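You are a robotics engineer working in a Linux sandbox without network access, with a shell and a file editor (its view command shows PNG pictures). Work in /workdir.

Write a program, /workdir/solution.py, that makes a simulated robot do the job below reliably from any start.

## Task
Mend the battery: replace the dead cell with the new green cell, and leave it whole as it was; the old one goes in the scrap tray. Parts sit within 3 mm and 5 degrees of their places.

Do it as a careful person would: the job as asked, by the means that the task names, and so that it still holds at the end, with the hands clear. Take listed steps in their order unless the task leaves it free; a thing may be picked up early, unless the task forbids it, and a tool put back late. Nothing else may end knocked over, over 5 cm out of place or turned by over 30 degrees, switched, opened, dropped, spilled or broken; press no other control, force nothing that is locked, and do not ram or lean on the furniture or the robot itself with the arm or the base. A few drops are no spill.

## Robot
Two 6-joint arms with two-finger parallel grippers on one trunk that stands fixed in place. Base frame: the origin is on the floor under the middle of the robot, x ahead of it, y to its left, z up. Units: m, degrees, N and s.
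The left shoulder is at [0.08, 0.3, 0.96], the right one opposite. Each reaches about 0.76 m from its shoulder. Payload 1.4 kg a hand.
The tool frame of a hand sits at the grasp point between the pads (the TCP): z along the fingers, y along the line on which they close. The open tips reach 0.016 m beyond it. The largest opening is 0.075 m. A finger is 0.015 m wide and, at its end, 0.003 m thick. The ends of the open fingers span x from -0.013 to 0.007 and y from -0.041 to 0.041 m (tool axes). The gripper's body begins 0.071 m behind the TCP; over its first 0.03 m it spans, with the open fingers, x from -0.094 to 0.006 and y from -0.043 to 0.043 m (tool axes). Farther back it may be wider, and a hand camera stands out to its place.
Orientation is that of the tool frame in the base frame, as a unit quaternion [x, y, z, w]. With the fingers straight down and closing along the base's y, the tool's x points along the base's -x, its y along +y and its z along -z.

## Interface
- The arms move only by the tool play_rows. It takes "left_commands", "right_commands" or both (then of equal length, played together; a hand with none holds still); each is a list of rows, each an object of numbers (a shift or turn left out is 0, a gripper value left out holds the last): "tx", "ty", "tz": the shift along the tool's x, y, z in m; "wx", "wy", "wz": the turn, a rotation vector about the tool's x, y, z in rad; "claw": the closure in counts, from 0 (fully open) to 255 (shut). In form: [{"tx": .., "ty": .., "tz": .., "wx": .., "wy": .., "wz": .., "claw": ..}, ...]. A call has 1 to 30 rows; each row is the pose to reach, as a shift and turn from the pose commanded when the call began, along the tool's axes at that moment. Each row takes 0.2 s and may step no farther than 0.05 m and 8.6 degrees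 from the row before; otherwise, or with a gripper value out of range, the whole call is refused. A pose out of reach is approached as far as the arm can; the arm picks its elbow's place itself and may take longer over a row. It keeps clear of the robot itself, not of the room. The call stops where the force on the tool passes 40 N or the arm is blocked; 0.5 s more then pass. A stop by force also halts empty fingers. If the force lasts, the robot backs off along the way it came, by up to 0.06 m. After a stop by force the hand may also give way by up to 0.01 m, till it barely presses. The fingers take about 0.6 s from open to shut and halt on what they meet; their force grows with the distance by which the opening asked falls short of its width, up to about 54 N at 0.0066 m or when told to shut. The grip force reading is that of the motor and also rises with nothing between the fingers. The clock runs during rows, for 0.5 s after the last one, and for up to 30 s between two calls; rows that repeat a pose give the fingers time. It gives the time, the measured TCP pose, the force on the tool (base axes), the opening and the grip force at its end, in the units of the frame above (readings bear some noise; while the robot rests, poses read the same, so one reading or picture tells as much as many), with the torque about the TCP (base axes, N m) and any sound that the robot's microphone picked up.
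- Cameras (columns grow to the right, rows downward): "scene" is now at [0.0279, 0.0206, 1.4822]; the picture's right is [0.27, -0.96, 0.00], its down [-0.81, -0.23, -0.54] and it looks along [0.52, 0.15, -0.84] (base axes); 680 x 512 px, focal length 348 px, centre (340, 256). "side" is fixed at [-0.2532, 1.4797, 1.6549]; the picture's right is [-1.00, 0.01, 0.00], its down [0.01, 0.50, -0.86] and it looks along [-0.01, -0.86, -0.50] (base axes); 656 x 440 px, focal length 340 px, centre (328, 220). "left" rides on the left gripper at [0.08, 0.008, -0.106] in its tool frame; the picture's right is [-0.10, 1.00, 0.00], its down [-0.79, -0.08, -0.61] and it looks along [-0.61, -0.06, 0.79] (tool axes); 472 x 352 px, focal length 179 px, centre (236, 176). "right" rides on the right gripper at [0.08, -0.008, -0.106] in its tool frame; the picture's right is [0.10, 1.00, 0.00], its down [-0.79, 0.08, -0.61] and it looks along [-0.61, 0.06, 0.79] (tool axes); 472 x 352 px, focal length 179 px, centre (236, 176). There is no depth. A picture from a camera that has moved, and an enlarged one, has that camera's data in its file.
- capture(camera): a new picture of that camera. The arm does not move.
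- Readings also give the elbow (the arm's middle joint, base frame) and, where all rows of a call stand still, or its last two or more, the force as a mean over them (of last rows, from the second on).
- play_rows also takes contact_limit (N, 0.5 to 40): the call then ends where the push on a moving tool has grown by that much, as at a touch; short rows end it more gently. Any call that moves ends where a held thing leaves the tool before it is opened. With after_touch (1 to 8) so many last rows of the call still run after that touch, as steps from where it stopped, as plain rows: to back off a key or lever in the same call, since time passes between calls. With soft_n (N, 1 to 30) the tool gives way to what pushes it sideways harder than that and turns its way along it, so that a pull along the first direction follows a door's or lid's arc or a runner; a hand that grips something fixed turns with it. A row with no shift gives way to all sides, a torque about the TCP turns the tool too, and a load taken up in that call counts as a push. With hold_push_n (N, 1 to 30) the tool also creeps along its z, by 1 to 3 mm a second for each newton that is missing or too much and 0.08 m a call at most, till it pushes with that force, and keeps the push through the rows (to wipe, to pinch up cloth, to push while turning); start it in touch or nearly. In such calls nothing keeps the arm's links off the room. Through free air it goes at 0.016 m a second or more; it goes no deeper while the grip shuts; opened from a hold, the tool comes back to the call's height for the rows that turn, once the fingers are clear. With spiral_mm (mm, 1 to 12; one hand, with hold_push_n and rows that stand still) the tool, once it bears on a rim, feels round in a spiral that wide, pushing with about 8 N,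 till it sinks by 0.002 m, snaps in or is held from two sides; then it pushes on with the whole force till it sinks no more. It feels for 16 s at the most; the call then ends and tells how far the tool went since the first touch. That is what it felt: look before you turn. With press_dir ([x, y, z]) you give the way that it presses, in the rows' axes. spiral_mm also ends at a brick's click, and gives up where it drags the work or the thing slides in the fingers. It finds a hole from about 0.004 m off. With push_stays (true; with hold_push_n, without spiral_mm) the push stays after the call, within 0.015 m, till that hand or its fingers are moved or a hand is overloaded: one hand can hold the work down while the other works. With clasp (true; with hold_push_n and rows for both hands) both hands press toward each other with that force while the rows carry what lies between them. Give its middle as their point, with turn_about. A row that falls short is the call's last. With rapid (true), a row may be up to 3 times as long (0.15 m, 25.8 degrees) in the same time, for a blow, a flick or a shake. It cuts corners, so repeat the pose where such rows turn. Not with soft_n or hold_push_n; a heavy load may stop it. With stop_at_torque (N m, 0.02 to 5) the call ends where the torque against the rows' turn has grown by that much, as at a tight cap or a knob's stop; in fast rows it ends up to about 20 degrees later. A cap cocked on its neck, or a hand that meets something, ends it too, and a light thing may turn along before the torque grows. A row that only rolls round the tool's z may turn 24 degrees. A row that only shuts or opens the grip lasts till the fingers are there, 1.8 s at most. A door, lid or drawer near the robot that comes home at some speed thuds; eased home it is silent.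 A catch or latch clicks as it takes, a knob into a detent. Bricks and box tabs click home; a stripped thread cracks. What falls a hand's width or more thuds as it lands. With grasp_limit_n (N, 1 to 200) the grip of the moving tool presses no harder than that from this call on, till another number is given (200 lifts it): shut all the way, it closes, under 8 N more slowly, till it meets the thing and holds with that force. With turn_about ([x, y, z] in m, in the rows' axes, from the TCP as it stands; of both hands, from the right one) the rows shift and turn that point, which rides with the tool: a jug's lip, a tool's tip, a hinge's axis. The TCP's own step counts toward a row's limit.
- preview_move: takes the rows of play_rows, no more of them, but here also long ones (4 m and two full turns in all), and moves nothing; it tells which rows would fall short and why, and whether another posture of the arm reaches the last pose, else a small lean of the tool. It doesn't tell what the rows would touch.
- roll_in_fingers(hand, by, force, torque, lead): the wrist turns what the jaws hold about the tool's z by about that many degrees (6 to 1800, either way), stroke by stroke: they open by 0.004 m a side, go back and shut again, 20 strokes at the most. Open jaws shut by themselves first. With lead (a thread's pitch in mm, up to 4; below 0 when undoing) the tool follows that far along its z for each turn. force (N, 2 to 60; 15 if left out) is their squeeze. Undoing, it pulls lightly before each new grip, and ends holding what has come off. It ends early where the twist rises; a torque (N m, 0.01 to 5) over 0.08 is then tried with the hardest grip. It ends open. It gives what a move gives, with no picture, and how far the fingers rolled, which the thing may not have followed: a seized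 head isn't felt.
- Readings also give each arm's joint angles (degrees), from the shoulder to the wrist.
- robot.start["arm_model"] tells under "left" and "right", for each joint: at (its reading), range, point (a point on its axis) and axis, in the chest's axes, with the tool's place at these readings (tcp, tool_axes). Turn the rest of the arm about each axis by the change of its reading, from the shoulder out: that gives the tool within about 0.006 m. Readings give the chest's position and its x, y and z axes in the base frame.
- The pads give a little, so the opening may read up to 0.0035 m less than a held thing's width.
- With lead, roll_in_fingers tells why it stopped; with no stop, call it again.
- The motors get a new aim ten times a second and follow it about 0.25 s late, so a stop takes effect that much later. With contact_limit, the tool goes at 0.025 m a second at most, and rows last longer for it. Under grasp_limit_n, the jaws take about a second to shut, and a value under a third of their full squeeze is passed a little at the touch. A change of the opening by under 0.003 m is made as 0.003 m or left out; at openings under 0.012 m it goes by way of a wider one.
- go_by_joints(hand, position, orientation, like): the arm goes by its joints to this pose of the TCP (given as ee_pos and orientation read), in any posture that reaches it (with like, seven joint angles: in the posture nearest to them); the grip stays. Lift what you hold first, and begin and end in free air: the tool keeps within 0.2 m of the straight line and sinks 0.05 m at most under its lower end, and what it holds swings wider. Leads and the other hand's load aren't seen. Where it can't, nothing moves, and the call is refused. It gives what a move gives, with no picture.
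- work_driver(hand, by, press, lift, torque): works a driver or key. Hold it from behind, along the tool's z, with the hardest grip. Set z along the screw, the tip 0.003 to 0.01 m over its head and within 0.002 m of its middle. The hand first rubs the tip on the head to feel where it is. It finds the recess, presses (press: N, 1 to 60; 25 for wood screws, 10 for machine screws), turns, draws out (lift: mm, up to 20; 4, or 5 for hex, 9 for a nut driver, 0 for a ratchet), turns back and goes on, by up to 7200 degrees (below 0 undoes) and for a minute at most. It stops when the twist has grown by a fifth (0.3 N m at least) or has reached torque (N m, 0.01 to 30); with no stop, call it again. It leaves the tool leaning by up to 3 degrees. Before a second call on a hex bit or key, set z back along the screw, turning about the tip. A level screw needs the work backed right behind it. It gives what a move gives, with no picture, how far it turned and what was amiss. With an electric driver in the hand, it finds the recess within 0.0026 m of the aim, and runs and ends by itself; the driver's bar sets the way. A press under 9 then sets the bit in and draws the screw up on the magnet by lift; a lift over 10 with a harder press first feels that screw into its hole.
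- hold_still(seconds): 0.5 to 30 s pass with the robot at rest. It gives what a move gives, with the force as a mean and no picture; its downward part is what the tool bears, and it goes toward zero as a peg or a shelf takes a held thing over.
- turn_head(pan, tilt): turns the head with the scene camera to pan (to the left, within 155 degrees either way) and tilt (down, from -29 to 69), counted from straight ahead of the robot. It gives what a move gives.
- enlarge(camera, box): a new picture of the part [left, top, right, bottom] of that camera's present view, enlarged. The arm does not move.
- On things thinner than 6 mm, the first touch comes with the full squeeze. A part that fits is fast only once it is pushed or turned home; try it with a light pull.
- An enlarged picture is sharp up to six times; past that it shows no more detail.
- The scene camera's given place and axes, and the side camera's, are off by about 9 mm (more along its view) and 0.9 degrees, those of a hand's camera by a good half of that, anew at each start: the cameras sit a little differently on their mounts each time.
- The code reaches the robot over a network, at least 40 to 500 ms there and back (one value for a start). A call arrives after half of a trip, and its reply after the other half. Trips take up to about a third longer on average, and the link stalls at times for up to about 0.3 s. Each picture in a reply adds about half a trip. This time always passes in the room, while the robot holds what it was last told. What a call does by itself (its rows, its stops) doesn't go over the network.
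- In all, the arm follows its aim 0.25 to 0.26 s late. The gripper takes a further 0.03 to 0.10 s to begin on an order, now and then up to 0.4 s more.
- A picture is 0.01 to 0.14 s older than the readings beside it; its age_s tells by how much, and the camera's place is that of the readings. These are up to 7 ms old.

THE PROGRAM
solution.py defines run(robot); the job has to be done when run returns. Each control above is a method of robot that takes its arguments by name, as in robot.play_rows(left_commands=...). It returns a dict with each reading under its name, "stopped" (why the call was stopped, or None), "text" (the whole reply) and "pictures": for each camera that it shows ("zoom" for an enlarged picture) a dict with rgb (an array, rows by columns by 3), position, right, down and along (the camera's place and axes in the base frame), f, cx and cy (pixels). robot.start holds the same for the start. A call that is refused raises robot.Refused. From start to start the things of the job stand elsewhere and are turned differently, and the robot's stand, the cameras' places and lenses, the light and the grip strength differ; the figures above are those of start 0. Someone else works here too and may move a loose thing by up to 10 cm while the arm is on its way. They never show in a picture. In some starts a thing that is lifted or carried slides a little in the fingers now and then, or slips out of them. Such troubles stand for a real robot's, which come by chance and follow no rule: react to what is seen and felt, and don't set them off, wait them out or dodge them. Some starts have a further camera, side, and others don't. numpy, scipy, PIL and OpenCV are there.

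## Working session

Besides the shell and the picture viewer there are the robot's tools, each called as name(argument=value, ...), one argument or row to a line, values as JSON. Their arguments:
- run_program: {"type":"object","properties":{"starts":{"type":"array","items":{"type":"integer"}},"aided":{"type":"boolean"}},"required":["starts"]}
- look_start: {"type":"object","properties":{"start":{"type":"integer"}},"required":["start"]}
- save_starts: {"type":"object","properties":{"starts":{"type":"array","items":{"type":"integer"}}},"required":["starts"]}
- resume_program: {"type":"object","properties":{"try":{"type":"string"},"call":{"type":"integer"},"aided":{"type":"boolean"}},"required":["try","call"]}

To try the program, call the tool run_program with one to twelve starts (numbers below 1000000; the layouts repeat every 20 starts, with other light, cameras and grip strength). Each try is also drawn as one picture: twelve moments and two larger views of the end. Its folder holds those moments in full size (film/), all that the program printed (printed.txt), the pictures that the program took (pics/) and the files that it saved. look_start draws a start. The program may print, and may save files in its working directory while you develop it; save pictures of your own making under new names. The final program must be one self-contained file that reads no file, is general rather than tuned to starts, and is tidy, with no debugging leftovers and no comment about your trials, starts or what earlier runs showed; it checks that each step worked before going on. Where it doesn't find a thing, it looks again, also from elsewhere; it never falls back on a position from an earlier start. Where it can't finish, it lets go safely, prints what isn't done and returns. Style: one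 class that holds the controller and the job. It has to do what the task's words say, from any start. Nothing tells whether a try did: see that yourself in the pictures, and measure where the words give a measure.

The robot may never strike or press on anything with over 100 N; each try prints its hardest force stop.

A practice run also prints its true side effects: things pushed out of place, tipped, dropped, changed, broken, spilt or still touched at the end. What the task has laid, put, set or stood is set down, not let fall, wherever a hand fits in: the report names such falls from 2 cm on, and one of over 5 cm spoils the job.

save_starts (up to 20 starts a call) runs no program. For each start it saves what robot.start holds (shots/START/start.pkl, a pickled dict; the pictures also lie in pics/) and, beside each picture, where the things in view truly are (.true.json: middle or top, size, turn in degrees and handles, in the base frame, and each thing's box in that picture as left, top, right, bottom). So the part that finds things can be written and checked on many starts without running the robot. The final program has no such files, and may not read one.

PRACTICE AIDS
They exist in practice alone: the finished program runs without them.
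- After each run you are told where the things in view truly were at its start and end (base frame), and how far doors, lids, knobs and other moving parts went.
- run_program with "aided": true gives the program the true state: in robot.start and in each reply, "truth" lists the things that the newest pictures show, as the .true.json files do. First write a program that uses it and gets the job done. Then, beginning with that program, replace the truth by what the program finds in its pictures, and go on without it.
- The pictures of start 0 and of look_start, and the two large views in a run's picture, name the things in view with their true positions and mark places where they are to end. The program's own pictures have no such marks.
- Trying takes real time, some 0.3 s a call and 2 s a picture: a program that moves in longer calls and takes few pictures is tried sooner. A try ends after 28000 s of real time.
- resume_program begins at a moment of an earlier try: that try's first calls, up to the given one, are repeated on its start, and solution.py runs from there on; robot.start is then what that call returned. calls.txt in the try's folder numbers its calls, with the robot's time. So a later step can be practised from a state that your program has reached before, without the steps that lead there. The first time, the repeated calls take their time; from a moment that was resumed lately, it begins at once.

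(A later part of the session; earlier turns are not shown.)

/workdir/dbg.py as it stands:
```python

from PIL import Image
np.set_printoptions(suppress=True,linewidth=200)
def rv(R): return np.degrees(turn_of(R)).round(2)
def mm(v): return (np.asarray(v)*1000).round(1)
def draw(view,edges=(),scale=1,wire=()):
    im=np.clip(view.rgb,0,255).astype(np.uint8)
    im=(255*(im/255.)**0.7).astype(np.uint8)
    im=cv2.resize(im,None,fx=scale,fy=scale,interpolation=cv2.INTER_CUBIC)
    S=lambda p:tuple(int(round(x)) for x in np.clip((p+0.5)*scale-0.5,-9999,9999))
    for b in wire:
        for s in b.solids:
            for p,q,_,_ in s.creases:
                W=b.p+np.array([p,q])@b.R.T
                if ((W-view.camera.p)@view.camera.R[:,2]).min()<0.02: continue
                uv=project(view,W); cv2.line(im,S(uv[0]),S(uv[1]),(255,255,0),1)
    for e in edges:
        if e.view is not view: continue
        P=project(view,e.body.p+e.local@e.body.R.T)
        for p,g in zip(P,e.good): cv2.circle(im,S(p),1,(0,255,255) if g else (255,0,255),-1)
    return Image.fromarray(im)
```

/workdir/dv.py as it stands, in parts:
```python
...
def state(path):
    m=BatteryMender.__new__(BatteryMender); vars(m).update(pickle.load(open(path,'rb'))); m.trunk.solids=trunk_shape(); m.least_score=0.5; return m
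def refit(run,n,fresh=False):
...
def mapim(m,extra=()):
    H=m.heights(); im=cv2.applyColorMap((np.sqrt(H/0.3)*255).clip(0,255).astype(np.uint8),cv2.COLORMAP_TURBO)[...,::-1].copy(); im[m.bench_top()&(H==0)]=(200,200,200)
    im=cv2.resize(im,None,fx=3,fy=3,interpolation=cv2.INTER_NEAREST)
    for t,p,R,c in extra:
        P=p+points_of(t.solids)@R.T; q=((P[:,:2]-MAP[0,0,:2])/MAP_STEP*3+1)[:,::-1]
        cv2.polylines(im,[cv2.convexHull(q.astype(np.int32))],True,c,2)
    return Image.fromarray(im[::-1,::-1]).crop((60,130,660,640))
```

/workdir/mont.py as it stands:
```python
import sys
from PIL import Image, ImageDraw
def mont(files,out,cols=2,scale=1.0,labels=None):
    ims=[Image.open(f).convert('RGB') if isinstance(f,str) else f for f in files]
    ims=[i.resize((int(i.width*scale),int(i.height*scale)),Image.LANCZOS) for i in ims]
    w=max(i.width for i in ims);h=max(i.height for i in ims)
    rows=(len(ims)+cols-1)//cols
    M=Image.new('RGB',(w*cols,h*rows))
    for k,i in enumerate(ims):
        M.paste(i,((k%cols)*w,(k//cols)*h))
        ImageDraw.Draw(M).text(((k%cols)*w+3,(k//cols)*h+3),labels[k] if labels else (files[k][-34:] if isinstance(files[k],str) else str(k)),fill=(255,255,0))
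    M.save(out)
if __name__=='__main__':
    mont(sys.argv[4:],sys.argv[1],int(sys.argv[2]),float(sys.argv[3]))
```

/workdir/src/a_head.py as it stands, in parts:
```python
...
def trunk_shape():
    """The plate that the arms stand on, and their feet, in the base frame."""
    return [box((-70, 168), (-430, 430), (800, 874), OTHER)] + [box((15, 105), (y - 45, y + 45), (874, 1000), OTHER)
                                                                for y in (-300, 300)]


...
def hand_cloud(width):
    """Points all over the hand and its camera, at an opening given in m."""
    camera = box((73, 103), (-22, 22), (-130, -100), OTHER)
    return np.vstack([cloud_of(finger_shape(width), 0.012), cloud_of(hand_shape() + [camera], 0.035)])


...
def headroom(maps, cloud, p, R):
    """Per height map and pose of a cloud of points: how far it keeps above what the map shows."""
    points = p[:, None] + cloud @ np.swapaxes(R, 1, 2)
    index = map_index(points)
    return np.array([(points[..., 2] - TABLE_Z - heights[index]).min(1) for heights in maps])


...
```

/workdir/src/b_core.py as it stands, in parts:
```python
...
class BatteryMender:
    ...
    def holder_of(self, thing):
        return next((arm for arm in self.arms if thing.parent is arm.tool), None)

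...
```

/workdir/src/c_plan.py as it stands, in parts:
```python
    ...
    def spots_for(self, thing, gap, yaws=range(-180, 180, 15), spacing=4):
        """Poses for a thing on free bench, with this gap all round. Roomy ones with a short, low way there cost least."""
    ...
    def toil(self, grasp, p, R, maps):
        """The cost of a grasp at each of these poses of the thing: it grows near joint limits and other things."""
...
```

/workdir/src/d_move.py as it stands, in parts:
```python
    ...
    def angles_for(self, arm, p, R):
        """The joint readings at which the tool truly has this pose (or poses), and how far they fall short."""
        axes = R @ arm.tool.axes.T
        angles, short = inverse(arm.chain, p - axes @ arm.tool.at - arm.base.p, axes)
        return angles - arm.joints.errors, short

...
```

run_program(
  starts=[14,17,1,4,9,10,15,18],
)

```text
start 14: the program ran to its end; ended at 74 s after 48 calls; force stops 0; side effects: none; picture: runs/021_start14/film.png
truly, at the start (base frame, m): battery shell middle [0.39, 0.313, 0.755], turned -32.0 degrees; green cell middle [0.202, 0.307, 0.749], turned -138.0 degrees; black battery cover middle [0.378, 0.321, 0.766], turned -32.0 degrees; scrap tray top [0.538, 0.153, 0.744], turned -133.0 degrees; red controller card middle [0.224, 0.431, 0.786], turned -45.0 degrees; white dust filter middle [0.182, 0.472, 0.79], turned -45.0 degrees; blue bumper middle [0.141, 0.334, 0.747], turned -45.0 degrees; red bumper middle [0.109, 0.366, 0.747], turned -45.0 degrees; fan rack middle [0.182, 0.472, 0.75], turned -45.0 degrees; cradle middle [0.264, 0.228, 0.747], turned -45.0 degrees; case fan middle [0.144, 0.511, 0.781], turned -45.0 degrees; yellow bumper middle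 [0.076, 0.399, 0.747], turned -45.0 degrees; green bumper middle [0.044, 0.431, 0.747], turned -45.0 degrees; black knurled nut middle [-0.018, 0.476, 0.748], turned -45.0 degrees; scrap tray middle [0.538, 0.153, 0.752], turned -133.0 degrees; drive store base middle [-0.005, 0.631, 0.814], turned -45.0 degrees
truly, at the end (base frame, m): battery shell middle [0.39, 0.313, 0.755], turned -32.0 degrees; green cell middle [0.179, 0.328, 0.749], turned -136.0 degrees; black battery cover middle [0.378, 0.321, 0.766], turned -32.0 degrees; scrap tray top [0.538, 0.153, 0.744], turned -133.0 degrees; red controller card middle [0.224, 0.431, 0.786], turned -45.0 degrees; white dust filter middle [0.182, 0.472, 0.79], turned -45.0 degrees; case fan middle [0.144, 0.511, 0.781], turned -45.0 degrees; fan rack middle [0.182, 0.472, 0.75], turned -45.0 degrees; blue bumper middle [0.141, 0.334, 0.747], turned -45.0 degrees; red bumper middle [0.109, 0.366, 0.747], turned -45.0 degrees; yellow bumper middle [0.076, 0.399, 0.747], turned -45.0 degrees; green bumper middle [0.044, 0.431, 0.747], turned -45.0 degrees; cradle middle [0.264, 0.228, 0.747], turned -45.0 degrees; black knurled nut middle [-0.018, 0.476, 0.748], turned -45.0 degrees; drive store base middle [-0.005, 0.631, 0.814], turned -45.0 degrees; top bar middle [0.073, 0.709, 0.753], turned -45.0 degrees
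Trouble: the new cell slipped out of the fingers
Trouble: there is no room to move the new cell
Trouble: there is no room to move the new cell
Trouble: there is no room to move the new cell
Trouble: there is no room to move the new cell
Trouble: there is no room to move the new cell
Trouble: there is no room to move the new cell
Not done: getting at the new cell; taking the cover off; taking the clamp strip off; putting the dead cell in the scrap tray; putting the new cell in; fitting the clamp strip; fitting the cover; putting the battery back in its place; the last check

start 17: the program ran to its end; ended at 353 s after 282 calls; force stops 0; side effects: none; picture: runs/021_start17/film.png
truly, at the start (base frame, m): battery shell middle [0.564, 0.261, 0.755], turned -77.0 degrees; green cell middle [0.423, 0.409, 0.749], turned -110.0 degrees; black battery cover middle [0.56, 0.275, 0.766], turned -77.0 degrees; scrap tray top [0.628, -0.001, 0.744], turned -45.0 degrees; cradle middle [0.334, 0.299, 0.747], turned -45.0 degrees; blue bumper middle [0.212, 0.404, 0.747], turned -45.0 degrees; red bumper middle [0.18, 0.437, 0.747], turned -45.0 degrees; red controller card middle [0.294, 0.502, 0.786], turned -45.0 degrees; yellow bumper middle [0.147, 0.47, 0.747], turned -45.0 degrees; white dust filter middle [0.253, 0.543, 0.79], turned -45.0 degrees; green bumper middle [0.115, 0.502, 0.747], turned -45.0 degrees; fan rack middle [0.253, 0.543, 0.75], turned -45.0 degrees; case fan middle [0.215, 0.581, 0.781], turned -45.0 degrees; scrap tray middle [0.628, -0.001, 0.752], turned -45.0 degrees
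truly, at the end (base frame, m): battery shell middle [0.564, 0.264, 0.755], turned -76.0 degrees; green cell middle [0.555, 0.277, 0.757], turned -76.0 degrees; black battery cover middle [0.56, 0.279, 0.766], turned -76.0 degrees; dead cell middle [0.629, -0.003, 0.753], turned -29.0 degrees; scrap tray top [0.628, -0.001, 0.744], turned -45.0 degrees; red controller card middle [0.294, 0.502, 0.786], turned -45.0 degrees; white dust filter middle [0.253, 0.543, 0.79], turned -45.0 degrees; red bumper middle [0.18, 0.437, 0.747], turned -45.0 degrees; blue bumper middle [0.212, 0.404, 0.747], turned -45.0 degrees; case fan middle [0.215, 0.581, 0.781], turned -45.0 degrees; yellow bumper middle [0.147, 0.47, 0.747], turned -45.0 degrees; fan rack middle [0.253, 0.543, 0.75], turned -45.0 degrees; green bumper middle [0.115, 0.502, 0.747], turned -45.0 degrees; cradle middle [0.334, 0.299, 0.747], turned -45.0 degrees; drive store base middle [0.066, 0.702, 0.814], turned -45.0 degrees; top bar middle [0.144, 0.78, 0.753], turned -45.0 degrees
Trouble: the cover is not where it should be
The battery is mended, and the dead cell is in the scrap tray.

start 1: the program ran to its end; ended at 330 s after 223 calls; force stops 0; side effects: none; picture: runs/021_start1/film.png
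truly, at the start (base frame, m): battery shell middle [0.494, 0.2, 0.755], turned -82.0 degrees; green cell middle [0.403, 0.065, 0.749], turned 177.0 degrees; black battery cover middle [0.492, 0.215, 0.766], turned -82.0 degrees; scrap tray top [0.588, -0.014, 0.744], turned -19.0 degrees; red controller card middle [0.259, 0.396, 0.786], turned -45.0 degrees; cradle middle [0.299, 0.193, 0.747], turned -45.0 degrees; blue bumper middle [0.177, 0.298, 0.747], turned -45.0 degrees; white dust filter middle [0.218, 0.437, 0.79], turned -45.0 degrees; fan rack middle [0.218, 0.437, 0.75], turned -45.0 degrees; yellow bumper middle [0.112, 0.363, 0.747], turned -45.0 degrees; case fan middle [0.18, 0.475, 0.781], turned -45.0 degrees; green bumper middle [0.079, 0.396, 0.747], turned -45.0 degrees; scrap tray middle [0.588, -0.014, 0.752], turned -19.0 degrees
truly, at the end (base frame, m): battery shell middle [0.5, 0.216, 0.755], turned -79.0 degrees; green cell middle [0.492, 0.23, 0.757], turned -79.0 degrees; black battery cover middle [0.497, 0.231, 0.766], turned -79.0 degrees; dead cell middle [0.593, -0.016, 0.753], turned -35.0 degrees; scrap tray top [0.588, -0.014, 0.744], turned -19.0 degrees; white dust filter middle [0.218, 0.437, 0.79], turned -45.0 degrees; red controller card middle [0.259, 0.396, 0.786], turned -45.0 degrees; case fan middle [0.18, 0.475, 0.781], turned -45.0 degrees; fan rack middle [0.218, 0.437, 0.75], turned -45.0 degrees; yellow bumper middle [0.112, 0.363, 0.747], turned -45.0 degrees; green bumper middle [0.079, 0.396, 0.747], turned -45.0 degrees; blue bumper middle [0.177, 0.298, 0.747], turned -45.0 degrees; drive store base middle [0.03, 0.596, 0.814], turned -45.0 degrees; top bar middle [0.108, 0.674, 0.753], turned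 -45.0 degrees; cradle middle [0.299, 0.193, 0.747], turned -45.0 degrees; leaflet middle [0.245, 0.811, 0.873], turned -45.0 degrees
The battery is mended, and the dead cell is in the scrap tray.

start 4: the program ran to its end; ended at 233 s after 125 calls; force stops 0; side effects: none; picture: runs/021_start4/film.png
truly, at the start (base frame, m): battery shell middle [0.509, 0.28, 0.755], turned -26.0 degrees; green cell middle [0.42, 0.152, 0.749], turned -10.0 degrees; black battery cover middle [0.496, 0.287, 0.766], turned -26.0 degrees; scrap tray top [0.499, 0.03, 0.744], turned 108.0 degrees; red controller card middle [0.294, 0.431, 0.786], turned -45.0 degrees; cradle middle [0.334, 0.228, 0.747], turned -45.0 degrees; blue bumper middle [0.212, 0.334, 0.747], turned -45.0 degrees; white dust filter middle [0.253, 0.472, 0.79], turned -45.0 degrees; red bumper middle [0.18, 0.366, 0.747], turned -45.0 degrees; scrap tray middle [0.499, 0.03, 0.752], turned 108.0 degrees; fan rack middle [0.253, 0.472, 0.75], turned -45.0 degrees; yellow bumper middle [0.147, 0.399, 0.747], turned -45.0 degrees; case fan middle [0.215, 0.511, 0.781], turned -45.0 degrees; green bumper middle [0.115, 0.431, 0.747], turned -45.0 degrees
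truly, at the end (base frame, m): battery shell middle [0.516, 0.276, 0.755], turned -94.0 degrees; green cell middle [0.516, 0.361, 0.757], turned -94.0 degrees; green cell middle [0.42, 0.152, 0.749], turned -10.0 degrees; green cell middle [0.508, 0.221, 0.757], turned -94.0 degrees; white clamp strip middle [0.507, 0.278, 0.775], turned -96.0 degrees; black battery cover middle [0.411, 0.386, 0.758], turned -90.0 degrees; dead cell middle [0.512, 0.291, 0.757], turned -94.0 degrees; scrap tray top [0.499, 0.03, 0.744], turned 108.0 degrees; red controller card middle [0.294, 0.431, 0.786], turned -45.0 degrees; white dust filter middle [0.253, 0.472, 0.79], turned -45.0 degrees; case fan middle [0.215, 0.511, 0.781], turned -45.0 degrees; fan rack middle [0.253, 0.472, 0.75], turned -45.0 degrees; yellow bumper middle [0.147, 0.399, 0.747], turned -45.0 degrees; red bumper middle [0.18, 0.366, 0.747], turned -45.0 degrees; green bumper middle [0.115, 0.431, 0.747], turned -45.0 degrees; blue bumper middle [0.212, 0.334, 0.747], turned -45.0 degrees
Trouble: no hand can take the clamp strip where it has to go
Trouble: no hand can take the clamp strip where it has to go
Trouble: no hand can take the clamp strip where it has to go
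Trouble: no hand can take the clamp strip where it has to go
Trouble: no hand can take the clamp strip where it has to go
Trouble: no hand can take the clamp strip where it has to go
Trouble: no hand can take the clamp strip where it has to go
Trouble: no hand can take the clamp strip where it has to go
Not done: taking the clamp strip off; putting the dead cell in the scrap tray; putting the new cell in; fitting the clamp strip; fitting the cover; putting the battery back in its place; the last check

start 9: the program ran to its end; ended at 381 s after 278 calls; force stops 0; side effects: none; picture: runs/021_start9/film.png
truly, at the start (base frame, m): battery shell middle [0.457, 0.257, 0.755], turned -58.0 degrees; green cell middle [0.489, 0.016, 0.749], turned -131.0 degrees; black battery cover middle [0.449, 0.269, 0.766], turned -58.0 degrees; scrap tray top [0.627, 0.095, 0.744], turned 169.0 degrees; red controller card middle [0.294, 0.431, 0.786], turned -45.0 degrees; white dust filter middle [0.253, 0.472, 0.79], turned -45.0 degrees; blue bumper middle [0.212, 0.334, 0.747], turned -45.0 degrees; red bumper middle [0.18, 0.366, 0.747], turned -45.0 degrees; cradle middle [0.334, 0.228, 0.747], turned -45.0 degrees; case fan middle [0.215, 0.511, 0.781], turned -45.0 degrees; fan rack middle [0.253, 0.472, 0.75], turned -45.0 degrees; yellow bumper middle [0.147, 0.399, 0.747], turned -45.0 degrees; green bumper middle [0.115, 0.431, 0.747], turned -45.0 degrees; scrap tray middle [0.627, 0.095, 0.752], turned 169.0 degrees
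truly, at the end (base frame, m): battery shell middle [0.463, 0.252, 0.755], turned -58.0 degrees; black battery cover middle [0.456, 0.265, 0.766], turned -58.0 degrees; dead cell middle [0.633, 0.093, 0.753], turned -10.0 degrees; scrap tray top [0.627, 0.095, 0.744], turned 169.0 degrees; red controller card middle [0.294, 0.431, 0.786], turned -45.0 degrees; white dust filter middle [0.253, 0.472, 0.79], turned -45.0 degrees; case fan middle [0.215, 0.511, 0.781], turned -45.0 degrees; fan rack middle [0.253, 0.472, 0.75], turned -45.0 degrees; red bumper middle [0.18, 0.366, 0.747], turned -45.0 degrees; yellow bumper middle [0.147, 0.399, 0.747], turned -45.0 degrees; blue bumper middle [0.212, 0.334, 0.747], turned -45.0 degrees; green bumper middle [0.115, 0.431, 0.747], turned -45.0 degrees; cradle middle [0.334, 0.228, 0.747], turned -45.0 degrees; drive store base middle [0.066, 0.631, 0.814], turned -45.0 degrees; top bar middle [0.144, 0.709, 0.753], turned -45.0 degrees; leaflet middle [0.281, 0.846, 0.873], turned -45.0 degrees
The battery is mended, and the dead cell is in the scrap tray.

start 10: the program ran to its end; ended at 72 s after 47 calls; force stops 0; side effects: none; picture: runs/021_start10/film.png
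truly, at the start (base frame, m): battery shell middle [0.507, 0.261, 0.755], turned -35.0 degrees; green cell middle [0.438, 0.086, 0.749], turned 63.0 degrees; black battery cover middle [0.494, 0.27, 0.766], turned -35.0 degrees; scrap tray top [0.622, 0.024, 0.744], turned -2.0 degrees; red controller card middle [0.294, 0.431, 0.786], turned -45.0 degrees; white dust filter middle [0.253, 0.472, 0.79], turned -45.0 degrees; blue bumper middle [0.212, 0.334, 0.747], turned -45.0 degrees; cradle middle [0.334, 0.228, 0.747], turned -45.0 degrees; red bumper middle [0.18, 0.366, 0.747], turned -45.0 degrees; case fan middle [0.215, 0.511, 0.781], turned -45.0 degrees; fan rack middle [0.253, 0.472, 0.75], turned -45.0 degrees; yellow bumper middle [0.147, 0.399, 0.747], turned -45.0 degrees; green bumper middle [0.115, 0.431, 0.747], turned -45.0 degrees; scrap tray middle [0.622, 0.024, 0.752], turned -2.0 degrees
truly, at the end (base frame, m): battery shell middle [0.514, 0.206, 0.755], turned -95.0 degrees; green cell middle [0.438, 0.086, 0.749], turned 63.0 degrees; black battery cover middle [0.516, 0.221, 0.766], turned -95.0 degrees; scrap tray top [0.622, 0.024, 0.744], turned -2.0 degrees; cradle middle [0.334, 0.228, 0.747], turned -45.0 degrees; scrap tray middle [0.622, 0.024, 0.752], turned -2.0 degrees; leaflet middle [0.781, 0.325, 0.873], turned -51.0 degrees; red controller card middle [0.294, 0.431, 0.786], turned -45.0 degrees; blue bumper middle [0.212, 0.334, 0.747], turned -45.0 degrees; white dust filter middle [0.253, 0.472, 0.79], turned -45.0 degrees; fan rack middle [0.253, 0.472, 0.75], turned -45.0 degrees; red bumper middle [0.18, 0.366, 0.747], turned -45.0 degrees; yellow bumper middle [0.147, 0.399, 0.747], turned -45.0 degrees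; case fan middle [0.215, 0.511, 0.781], turned -45.0 degrees
Trouble: the left arm does not reach that far
Trouble: the left arm does not reach that far
Trouble: the left arm does not reach that far
Trouble: the left arm does not reach that far
Trouble: the left arm does not reach that far
Trouble: the left arm does not reach that far
Trouble: the left arm does not reach that far
Trouble: the left arm does not reach that far
Not done: taking the cover off; taking the clamp strip off; putting the dead cell in the scrap tray; putting the new cell in; fitting the clamp strip; fitting the cover; putting the battery back in its place; the last check

start 15: the program ran to its end; ended at 356 s after 296 calls; force stops 0; side effects: none; picture: runs/021_start15/film.png
truly, at the start (base frame, m): battery shell middle [0.497, 0.247, 0.755], turned -62.0 degrees; green cell middle [0.407, 0.146, 0.749], turned -172.0 degrees; black battery cover middle [0.49, 0.26, 0.766], turned -62.0 degrees; scrap tray top [0.628, -0.072, 0.744], turned -45.0 degrees; red controller card middle [0.294, 0.431, 0.786], turned -45.0 degrees; blue bumper middle [0.212, 0.334, 0.747], turned -45.0 degrees; cradle middle [0.334, 0.228, 0.747], turned -45.0 degrees; red bumper middle [0.18, 0.366, 0.747], turned -45.0 degrees; white dust filter middle [0.253, 0.472, 0.79], turned -45.0 degrees; yellow bumper middle [0.147, 0.399, 0.747], turned -45.0 degrees; fan rack middle [0.253, 0.472, 0.75], turned -45.0 degrees; case fan middle [0.215, 0.511, 0.781], turned -45.0 degrees; green bumper middle [0.115, 0.431, 0.747], turned -45.0 degrees; black knurled nut middle [0.053, 0.476, 0.748], turned -45.0 degrees; scrap tray middle [0.628, -0.072, 0.752], turned -45.0 degrees
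truly, at the end (base frame, m): battery shell middle [0.493, 0.252, 0.755], turned -61.0 degrees; green cell middle [0.481, 0.263, 0.757], turned -61.0 degrees; black battery cover middle [0.486, 0.266, 0.766], turned -61.0 degrees; dead cell middle [0.619, -0.067, 0.753], turned -45.0 degrees; scrap tray top [0.628, -0.072, 0.744], turned -45.0 degrees; red controller card middle [0.294, 0.431, 0.786], turned -45.0 degrees; white dust filter middle [0.253, 0.472, 0.79], turned -45.0 degrees; case fan middle [0.215, 0.511, 0.781], turned -45.0 degrees; fan rack middle [0.253, 0.472, 0.75], turned -45.0 degrees; yellow bumper middle [0.147, 0.399, 0.747], turned -45.0 degrees; red bumper middle [0.18, 0.366, 0.747], turned -45.0 degrees; green bumper middle [0.115, 0.431, 0.747], turned -45.0 degrees; blue bumper middle [0.212, 0.334, 0.747], turned -45.0 degrees; black knurled nut middle [0.053, 0.476, 0.748], turned -45.0 degrees; drive store base middle [0.066, 0.631, 0.814], turned -45.0 degrees; cradle middle [0.334, 0.228, 0.747], turned -45.0 degrees
Trouble: the clamp strip is not where it should be
The battery is mended, and the dead cell is in the scrap tray.

start 18: the program ran to its end; ended at 136 s after 91 calls; force stops 0; side effects: none; picture: runs/021_start18/film.png
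truly, at the start (base frame, m): battery shell middle [0.516, 0.221, 0.755], turned -55.0 degrees; green cell middle [0.416, 0.089, 0.749], turned 4.0 degrees; black battery cover middle [0.507, 0.234, 0.766], turned -55.0 degrees; scrap tray top [0.628, -0.072, 0.744], turned -45.0 degrees; cradle middle [0.334, 0.228, 0.747], turned -45.0 degrees; red controller card middle [0.294, 0.431, 0.786], turned -45.0 degrees; blue bumper middle [0.212, 0.334, 0.747], turned -45.0 degrees; red bumper middle [0.18, 0.366, 0.747], turned -45.0 degrees; white dust filter middle [0.253, 0.472, 0.79], turned -45.0 degrees; yellow bumper middle [0.147, 0.399, 0.747], turned -45.0 degrees; fan rack middle [0.253, 0.472, 0.75], turned -45.0 degrees; case fan middle [0.215, 0.511, 0.781], turned -45.0 degrees; green bumper middle [0.115, 0.431, 0.747], turned -45.0 degrees; scrap tray middle [0.628, -0.072, 0.752], turned -45.0 degrees; leaflet middle [0.721, 0.358, 0.873], turned -58.0 degrees
truly, at the end (base frame, m): battery shell middle [0.507, 0.142, 0.755], turned -73.0 degrees; green cell middle [0.476, 0.221, 0.757], turned -73.0 degrees; green cell middle [0.416, 0.089, 0.749], turned 4.0 degrees; green cell middle [0.518, 0.087, 0.757], turned -73.0 degrees; white clamp strip middle [0.498, 0.154, 0.773], turned -73.0 degrees; black battery cover middle [0.576, 0.245, 0.758], turned -75.0 degrees; dead cell middle [0.497, 0.154, 0.757], turned -73.0 degrees; scrap tray top [0.628, -0.072, 0.744], turned -45.0 degrees; leaflet middle [0.721, 0.358, 0.873], turned -58.0 degrees; cradle middle [0.334, 0.228, 0.747], turned -45.0 degrees; scrap tray middle [0.628, -0.072, 0.752], turned -45.0 degrees; red controller card middle [0.294, 0.431, 0.786], turned -45.0 degrees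; blue bumper middle [0.212, 0.334, 0.747], turned -45.0 degrees; white dust filter middle [0.253, 0.472, 0.79], turned -45.0 degrees; fan rack middle [0.253, 0.472, 0.75], turned -45.0 degrees
Trouble: the left arm does not reach that far
Trouble: the left arm does not reach that far
Trouble: the left arm does not reach that far
Trouble: the left arm does not reach that far
Trouble: the left arm does not reach that far
Trouble: the left arm does not reach that far
Trouble: the left arm does not reach that far
Trouble: the left arm does not reach that far
Not done: taking the clamp strip off; putting the dead cell in the scrap tray; putting the new cell in; fitting the clamp strip; fitting the cover; putting the battery back in its place; the last check
```

```bash
cd /workdir; for s in 10 18; do echo == $s; grep -B14 -m1 "FAIL" runs/021_start$s/log.txt | cut -c1-190; done; echo == 14; grep -B16 -A22 -m1 "FAIL" runs/021_start14/log.txt | cut -c1-190; echo == 4;  grep "plan\|state" runs/021_start4/log.txt | cut -c1-250 | head
```

```text
== 10
[43 54.9] set_down battery
[44 58.2]        play left 1 [] p [499.4 276.8 795. ] F [-0.2, -0.6, -3.3] w 0.0493
[45 61.5]        play left 12 [] p [526.6 227.  799.3] F [-2.9, 0.6, -2.5] w 0.0493
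[46 62.6]        play left 1 [] p [524.8 228.5 791.6] F [-0.7, -0.3, -2.0] w 0.0493
[49 62.6]   fit18 r4 battery:0.82(191/245,38/42) new cell:0.89(106/119,62/73) scrap tray:0.92(85/92,37/37)
[49 62.6]   fit19 r12 battery:0.82(192/246,38/42) new cell:0.87(103/119,59/73) scrap tray:0.92(85/92,39/39)
[49 62.6]      in hand battery [-0.8 -0.2 -1.1] [-1.13  0.79  0.09]
[50 66.0]        play left 2 [] p [527.3 228.4 779.8] F [-1.9, -0.1, -4.1] w 0.0493
[51 67.5]        play left 3 [] p [525.8 228.5 770.5] F [-2.6, 0.7, 1.7] w 0.0493
[52 69.0]        play left 2 [] p [527.4 227.7 769.8] F [-0.3, -0.2, 0.4] w 0.0749
[53 71.0]        play left 6 [] p [527.4 228.3 821.2] F [-1.0, -0.4, 0.0] w 0.0749
[56 71.0]   fit20 r4 battery:0.90(295/328,66/71)
[56 71.0]   fit21 r12 battery:0.90(295/328,66/71)
[56 71.0] pull_off cover
[56 71.0] FAIL in travel the left arm does not reach that far
== 18
[97 126.9]        play left 2 [] p [587.9 184.4 786.5] F [1.2, -0.8, -0.4] w 0.0493
[100 126.9]   fit36 r4 battery:0.72(318/437,104/147) cover:0.94(194/203,33/35) new cell:0.84(98/116,45/57) scrap tray:0.82(59/72,29/30)
[100 126.9]   fit37 r12 battery:0.72(315/436,106/147) cover:0.95(193/201,33/34) new cell:0.84(98/116,46/58) scrap tray:0.83(59/71,29/29)
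[100 126.9]      in hand cover [-0.8  0.1 -1.8] [0.66 0.05 0.32]
[101 130.2]        play left 3 [] p [589.7 185.7 772.2] F [-1.0, -0.4, 0.6] w 0.0493
[102 131.5]        play left 3 [] p [588.6 187.  762.4] F [1.7, -1.0, 6.1] w 0.0493
[103 132.9]        play left 2 [] p [589.2 187.7 760.5] F [-2.5, 0.2, 0.5] w 0.075
[104 134.9]        play left 6 [] p [588.3 187.1 810.7] F [3.5, -0.4, -0.8] w 0.075
[107 134.9]   fit38 r4 cover:0.94(307/317,55/60)
[107 134.9]   fit39 r12 cover:0.94(307/317,55/60)
[107 134.9] == step done True
[107 134.9]    state [('battery', [499.5, 152.4, 740.1], -72.4), ('cover', [573.3, 242.2, 740.0], -74.9), ('new cell', [413.4, 85.3, 749.0], 3.9), ('scrap tray', [628.9, -76.5, 739.9], -44.4
[107 134.9] bring_battery
[107 134.9] pull_off clamp strip
[107 134.9] FAIL in travel the left arm does not reach that far
== 14
[33 40.2]        play left 3 [] p [209.1 310.1 820.2] F [-0.5, -1.3, 0.7] w 0.0324
[36 40.2]   fit15 r4 new cell:0.92(100/107,51/56)
[36 40.2]   fit16 r12 new cell:0.94(102/107,53/56)
[37 41.9]        play left 2 [] p [211.7 309.9 783.9] F [-0.3, 0.0, 1.0] w 0.0324
[40 41.9]   fit17 r4 new cell:0.95(109/113,57/59)
[40 41.9]   fit18 r12 new cell:0.93(105/112,54/58)
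[41 43.9]        play left 3 [] p [210.4 309.5 759.7] F [-1.0, -0.1, 0.8] w 0.0324
[42 45.1]        play left 2 [] p [210.1 309.8 759.7] F [-0.8, -0.4, 4.7] w 0.017
[43 47.4]        play left 8 [] p [210.2 309.1 780.5] F [0.4, 0.6, -1.5] w 0.017
[46 47.4]   fit19 r4 battery:0.91(164/183,26/27) new cell:0.75(59/81,44/62) scrap tray:0.81(64/81,31/31)
[46 47.4]   fit20 r12 battery:0.92(166/183,26/27) new cell:0.75(59/81,44/62) scrap tray:0.81(65/82,32/32)
[46 47.4]      in hand new cell [ 0.9 -0.4 -0.5] [ 0.01  3.66 -0.  ]
[46 47.4] plan new cell left lean 18 flip  -> [366.  450.  749.2] -150 tilt 0 True 9.6s
[46 47.4] set_down new cell
[47 47.4]    !! stopped in row 4 (left hand): the held thing left the tool; the commanded pose is now the measured one None
[47 59.9]        play left 6 [] p [209.5 309.3 867.2] F [0.3, 0.2, -1.3] w 0.0
[47 59.9] FAIL in travel the new cell slipped out of the fingers
[47 59.9] FAIL in set_down the new cell slipped out of the fingers
[47 59.9] FAIL in set_aside the new cell slipped out of the fingers
[47 59.9] RECOVER
[48 61.5]        play left 2 [] p [209.5 309.1 867.2] F [-1.1, 0.6, 0.6] w 0.0319
[49 63.3]        play left 6 [] p [209.3 308.6 921.4] F [-0.4, 0.4, -0.9] w 0.0319
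[49 63.3] find new cell
[51 63.3]   fit21 r12 new cell:0.15(5/68,0/24)
[52 63.3]   fit22 r12 new cell:0.27(9/49,0/11)
[53 63.3]   fit23 r12 new cell:0.14(8/97,2/48)
[54 63.3]   fit24 r12 new cell:0.94(26/26,10/10)
[54 63.3]    state [('battery', [384.5, 320.2, 740.0], -32.2), ('new cell', [186.0, 326.8, 749.0], -132.9), ('scrap tray', [545.7, 153.5, 740.0], 46.7)]
[54 63.3] set_aside new cell
[54 63.3] FAIL in set_aside there is no room to move the new cell
[54 63.3] RECOVER
[54 63.3]    state [('battery', [384.5, 320.2, 740.0], -32.2), ('new cell', [186.0, 326.8, 749.0], -132.9), ('scrap tray', [545.7, 153.5, 740.0], 46.7)]
[54 63.3] set_aside new cell
[54 63.3] FAIL in set_aside there is no room to move the new cell
[54 63.3] RECOVER
[54 63.3]    state [('battery', [384.5, 320.2, 740.0], -32.2), ('new cell', [186.0, 326.8, 749.0], -132.9), ('scrap tray', [545.7, 153.5, 740.0], 46.7)]
[54 63.3] set_aside new cell
[54 63.3] FAIL in set_aside there is no room to move the new cell
[54 63.3] RECOVER
== 4
[25 20.8]    state [('battery', [500.9, 288.4, 740.0], -26.6), ('new cell', [425.8, 152.9, 748.6], -9.8), ('scrap tray', [506.3, 30.4, 740.0], -72.1)]
[25 20.8]    state [('battery', [500.9, 288.4, 740.0], -26.6), ('new cell', [425.8, 152.9, 748.6], -9.8), ('scrap tray', [506.3, 30.4, 740.0], -72.1)]
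[25 20.8] plan battery left lean 20   -> [514. 274. 740.] -97 tilt 0 True 0.5s
[41 41.2] plan battery left lean 20   -> [514. 274. 740.] -97 tilt 0 True 0.0s
[87 100.4] plan cover left lean 30  rough -> [414. 386. 740.] -90 tilt 0 True 4.5s
[100 117.4]    state [('battery', [515.3, 279.3, 740.1], -95.8), ('cover', [413.5, 387.9, 740.0], -90.0), ('new cell', [421.7, 153.4, 749.6], -9.9), ('scrap tray', [503.1, 31.0, 739.9], -72.1)]
[133 171.3]    state [('battery', [519.0, 292.3, 740.0], -93.7), ('cover', [413.2, 387.9, 740.1], -90.0), ('clamp strip', [508.5, 278.9, 808.9], -96.2), ('new cell', [421.5, 153.6, 749.6], -10.2), ('scrap tray', [503.1, 31.1, 739.9], -71.9)]
[134 178.4]    state [('battery', [519.0, 292.3, 740.0], -93.7), ('cover', [413.2, 387.9, 740.1], -90.0), ('clamp strip', [508.7, 278.9, 809.3], -96.2), ('new cell', [421.5, 153.6, 749.6], -10.2), ('scrap tray', [503.1, 31.1, 739.9], -71.9)]
[135 185.2]    state [('battery', [519.0, 292.3, 740.0], -93.7), ('cover', [413.2, 387.9, 740.1], -90.0), ('clamp strip', [509.1, 278.8, 809.6], -96.1), ('new cell', [421.5, 153.6, 749.6], -10.2), ('scrap tray', [503.1, 31.1, 739.9], -71.9)]
[136 192.0]    state [('battery', [519.0, 292.3, 740.0], -93.7), ('cover', [413.2, 387.9, 740.1], -90.0), ('clamp strip', [509.1, 278.7, 809.7], -96.1), ('new cell', [421.5, 153.6, 749.6], -10.2), ('scrap tray', [503.1, 31.1, 739.9], -71.9)]
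```

```bash
cd /workdir && python - <<'E'
from dv import *
ims=[mapim(state(f'runs/021_start{s}/state_end.pkl')) for s in (4,10,18,14)]
mont(ims,'v/a.png',2,1,['4','10','18','14'])
E
```

```text
(no output)
```

View /workdir/v/a.png

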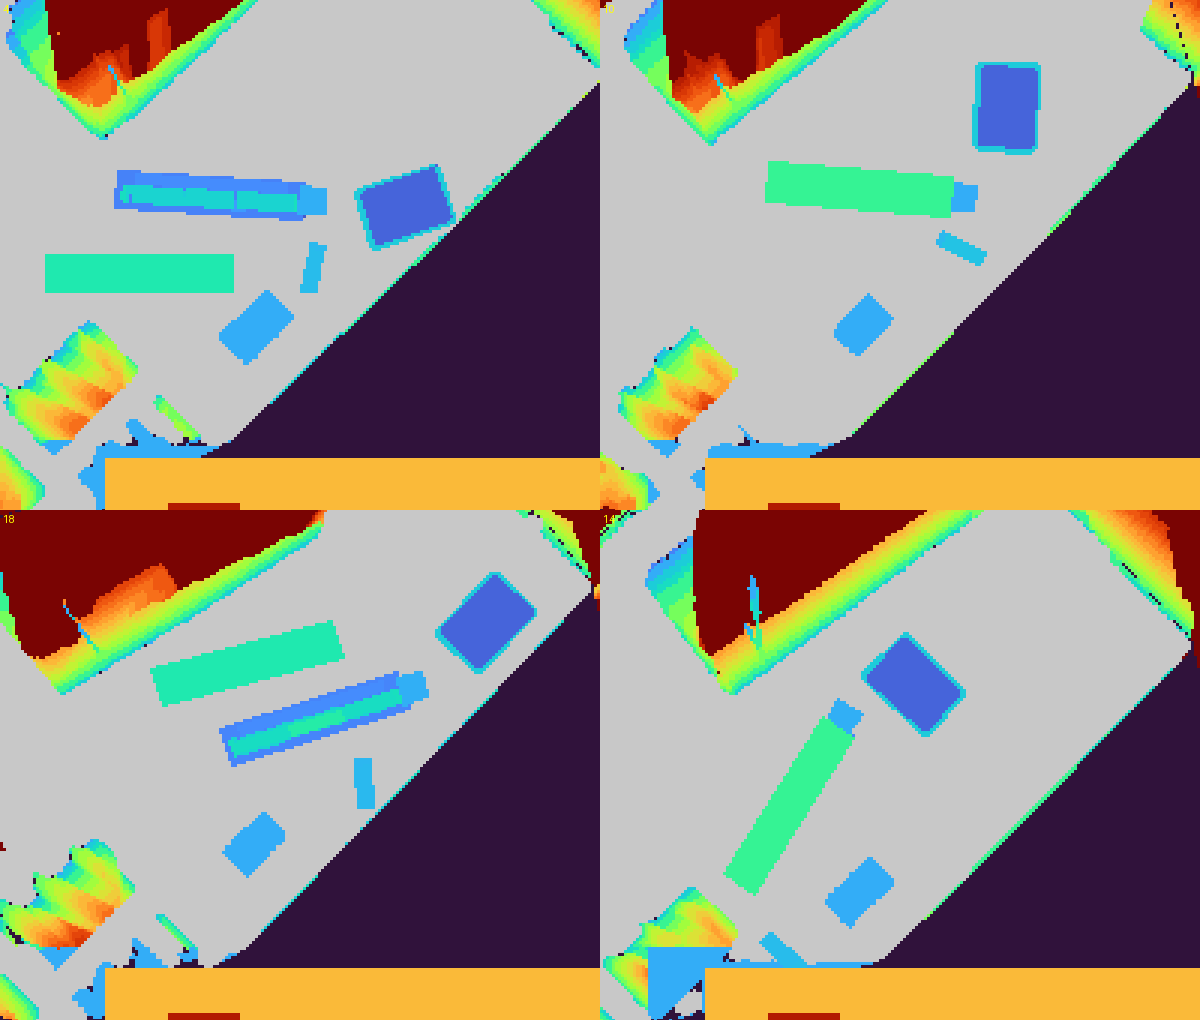

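```bash
cd /workdir && cat > t17.py <<'E'
from dv import *
m,views,things,reach,guess=refit('runs/021_start4',int(sorted(glob.glob('runs/021_start4/fit*.pkl'))[-1][-7:-4])); m.trunk.solids=trunk_shape()
s=m.strip; print(m.holder_of(s).hand)
for gap in (0.02,0.012,0.006):
    sp=m.spots_for(s,gap); arm=m.left
    g=SimpleNamespace(**{**vars(arm.grasp), "at": -s.at @ s.axes, "axes": s.axes.T})
    maps=m.maps([s]); c=m.toil(g,sp.p,sp.R,maps); print(gap,len(sp.p),np.isfinite(c).sum(), (c+sp.cost).min())
    p,R=sp.p+sp.R@g.at,sp.R@g.axes
    ang,short=m.angles_for(arm,p,R); h=headroom(maps,hand_cloud(g.opening),p,R)
    ok=short<0.001; print(' reachable',ok.sum(),'best headroom',h[0][ok].max() if ok.any() else None, np.sort(h[0][ok])[::-1][:5])
print(mm(g.at),rv(g.axes))
E
python t17.py
```

```text
left
0.02 3872 0 inf
 reachable 120 best headroom -0.0003572199175657653 [-0.00035722 -0.00035722 -0.00035722 -0.00035722 -0.00035722]
0.012 5080 0 inf
 reachable 314 best headroom -0.0003572199175657653 [-0.00035722 -0.00035722 -0.00035722 -0.00035722 -0.00035722]
0.006 5998 0 inf
 reachable 487 best headroom -0.0003572199175657653 [-0.00035722 -0.00035722 -0.00035722 -0.00035722 -0.00035722]
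[11.4 -0.  16.8] [  0. 162.   0.]
```

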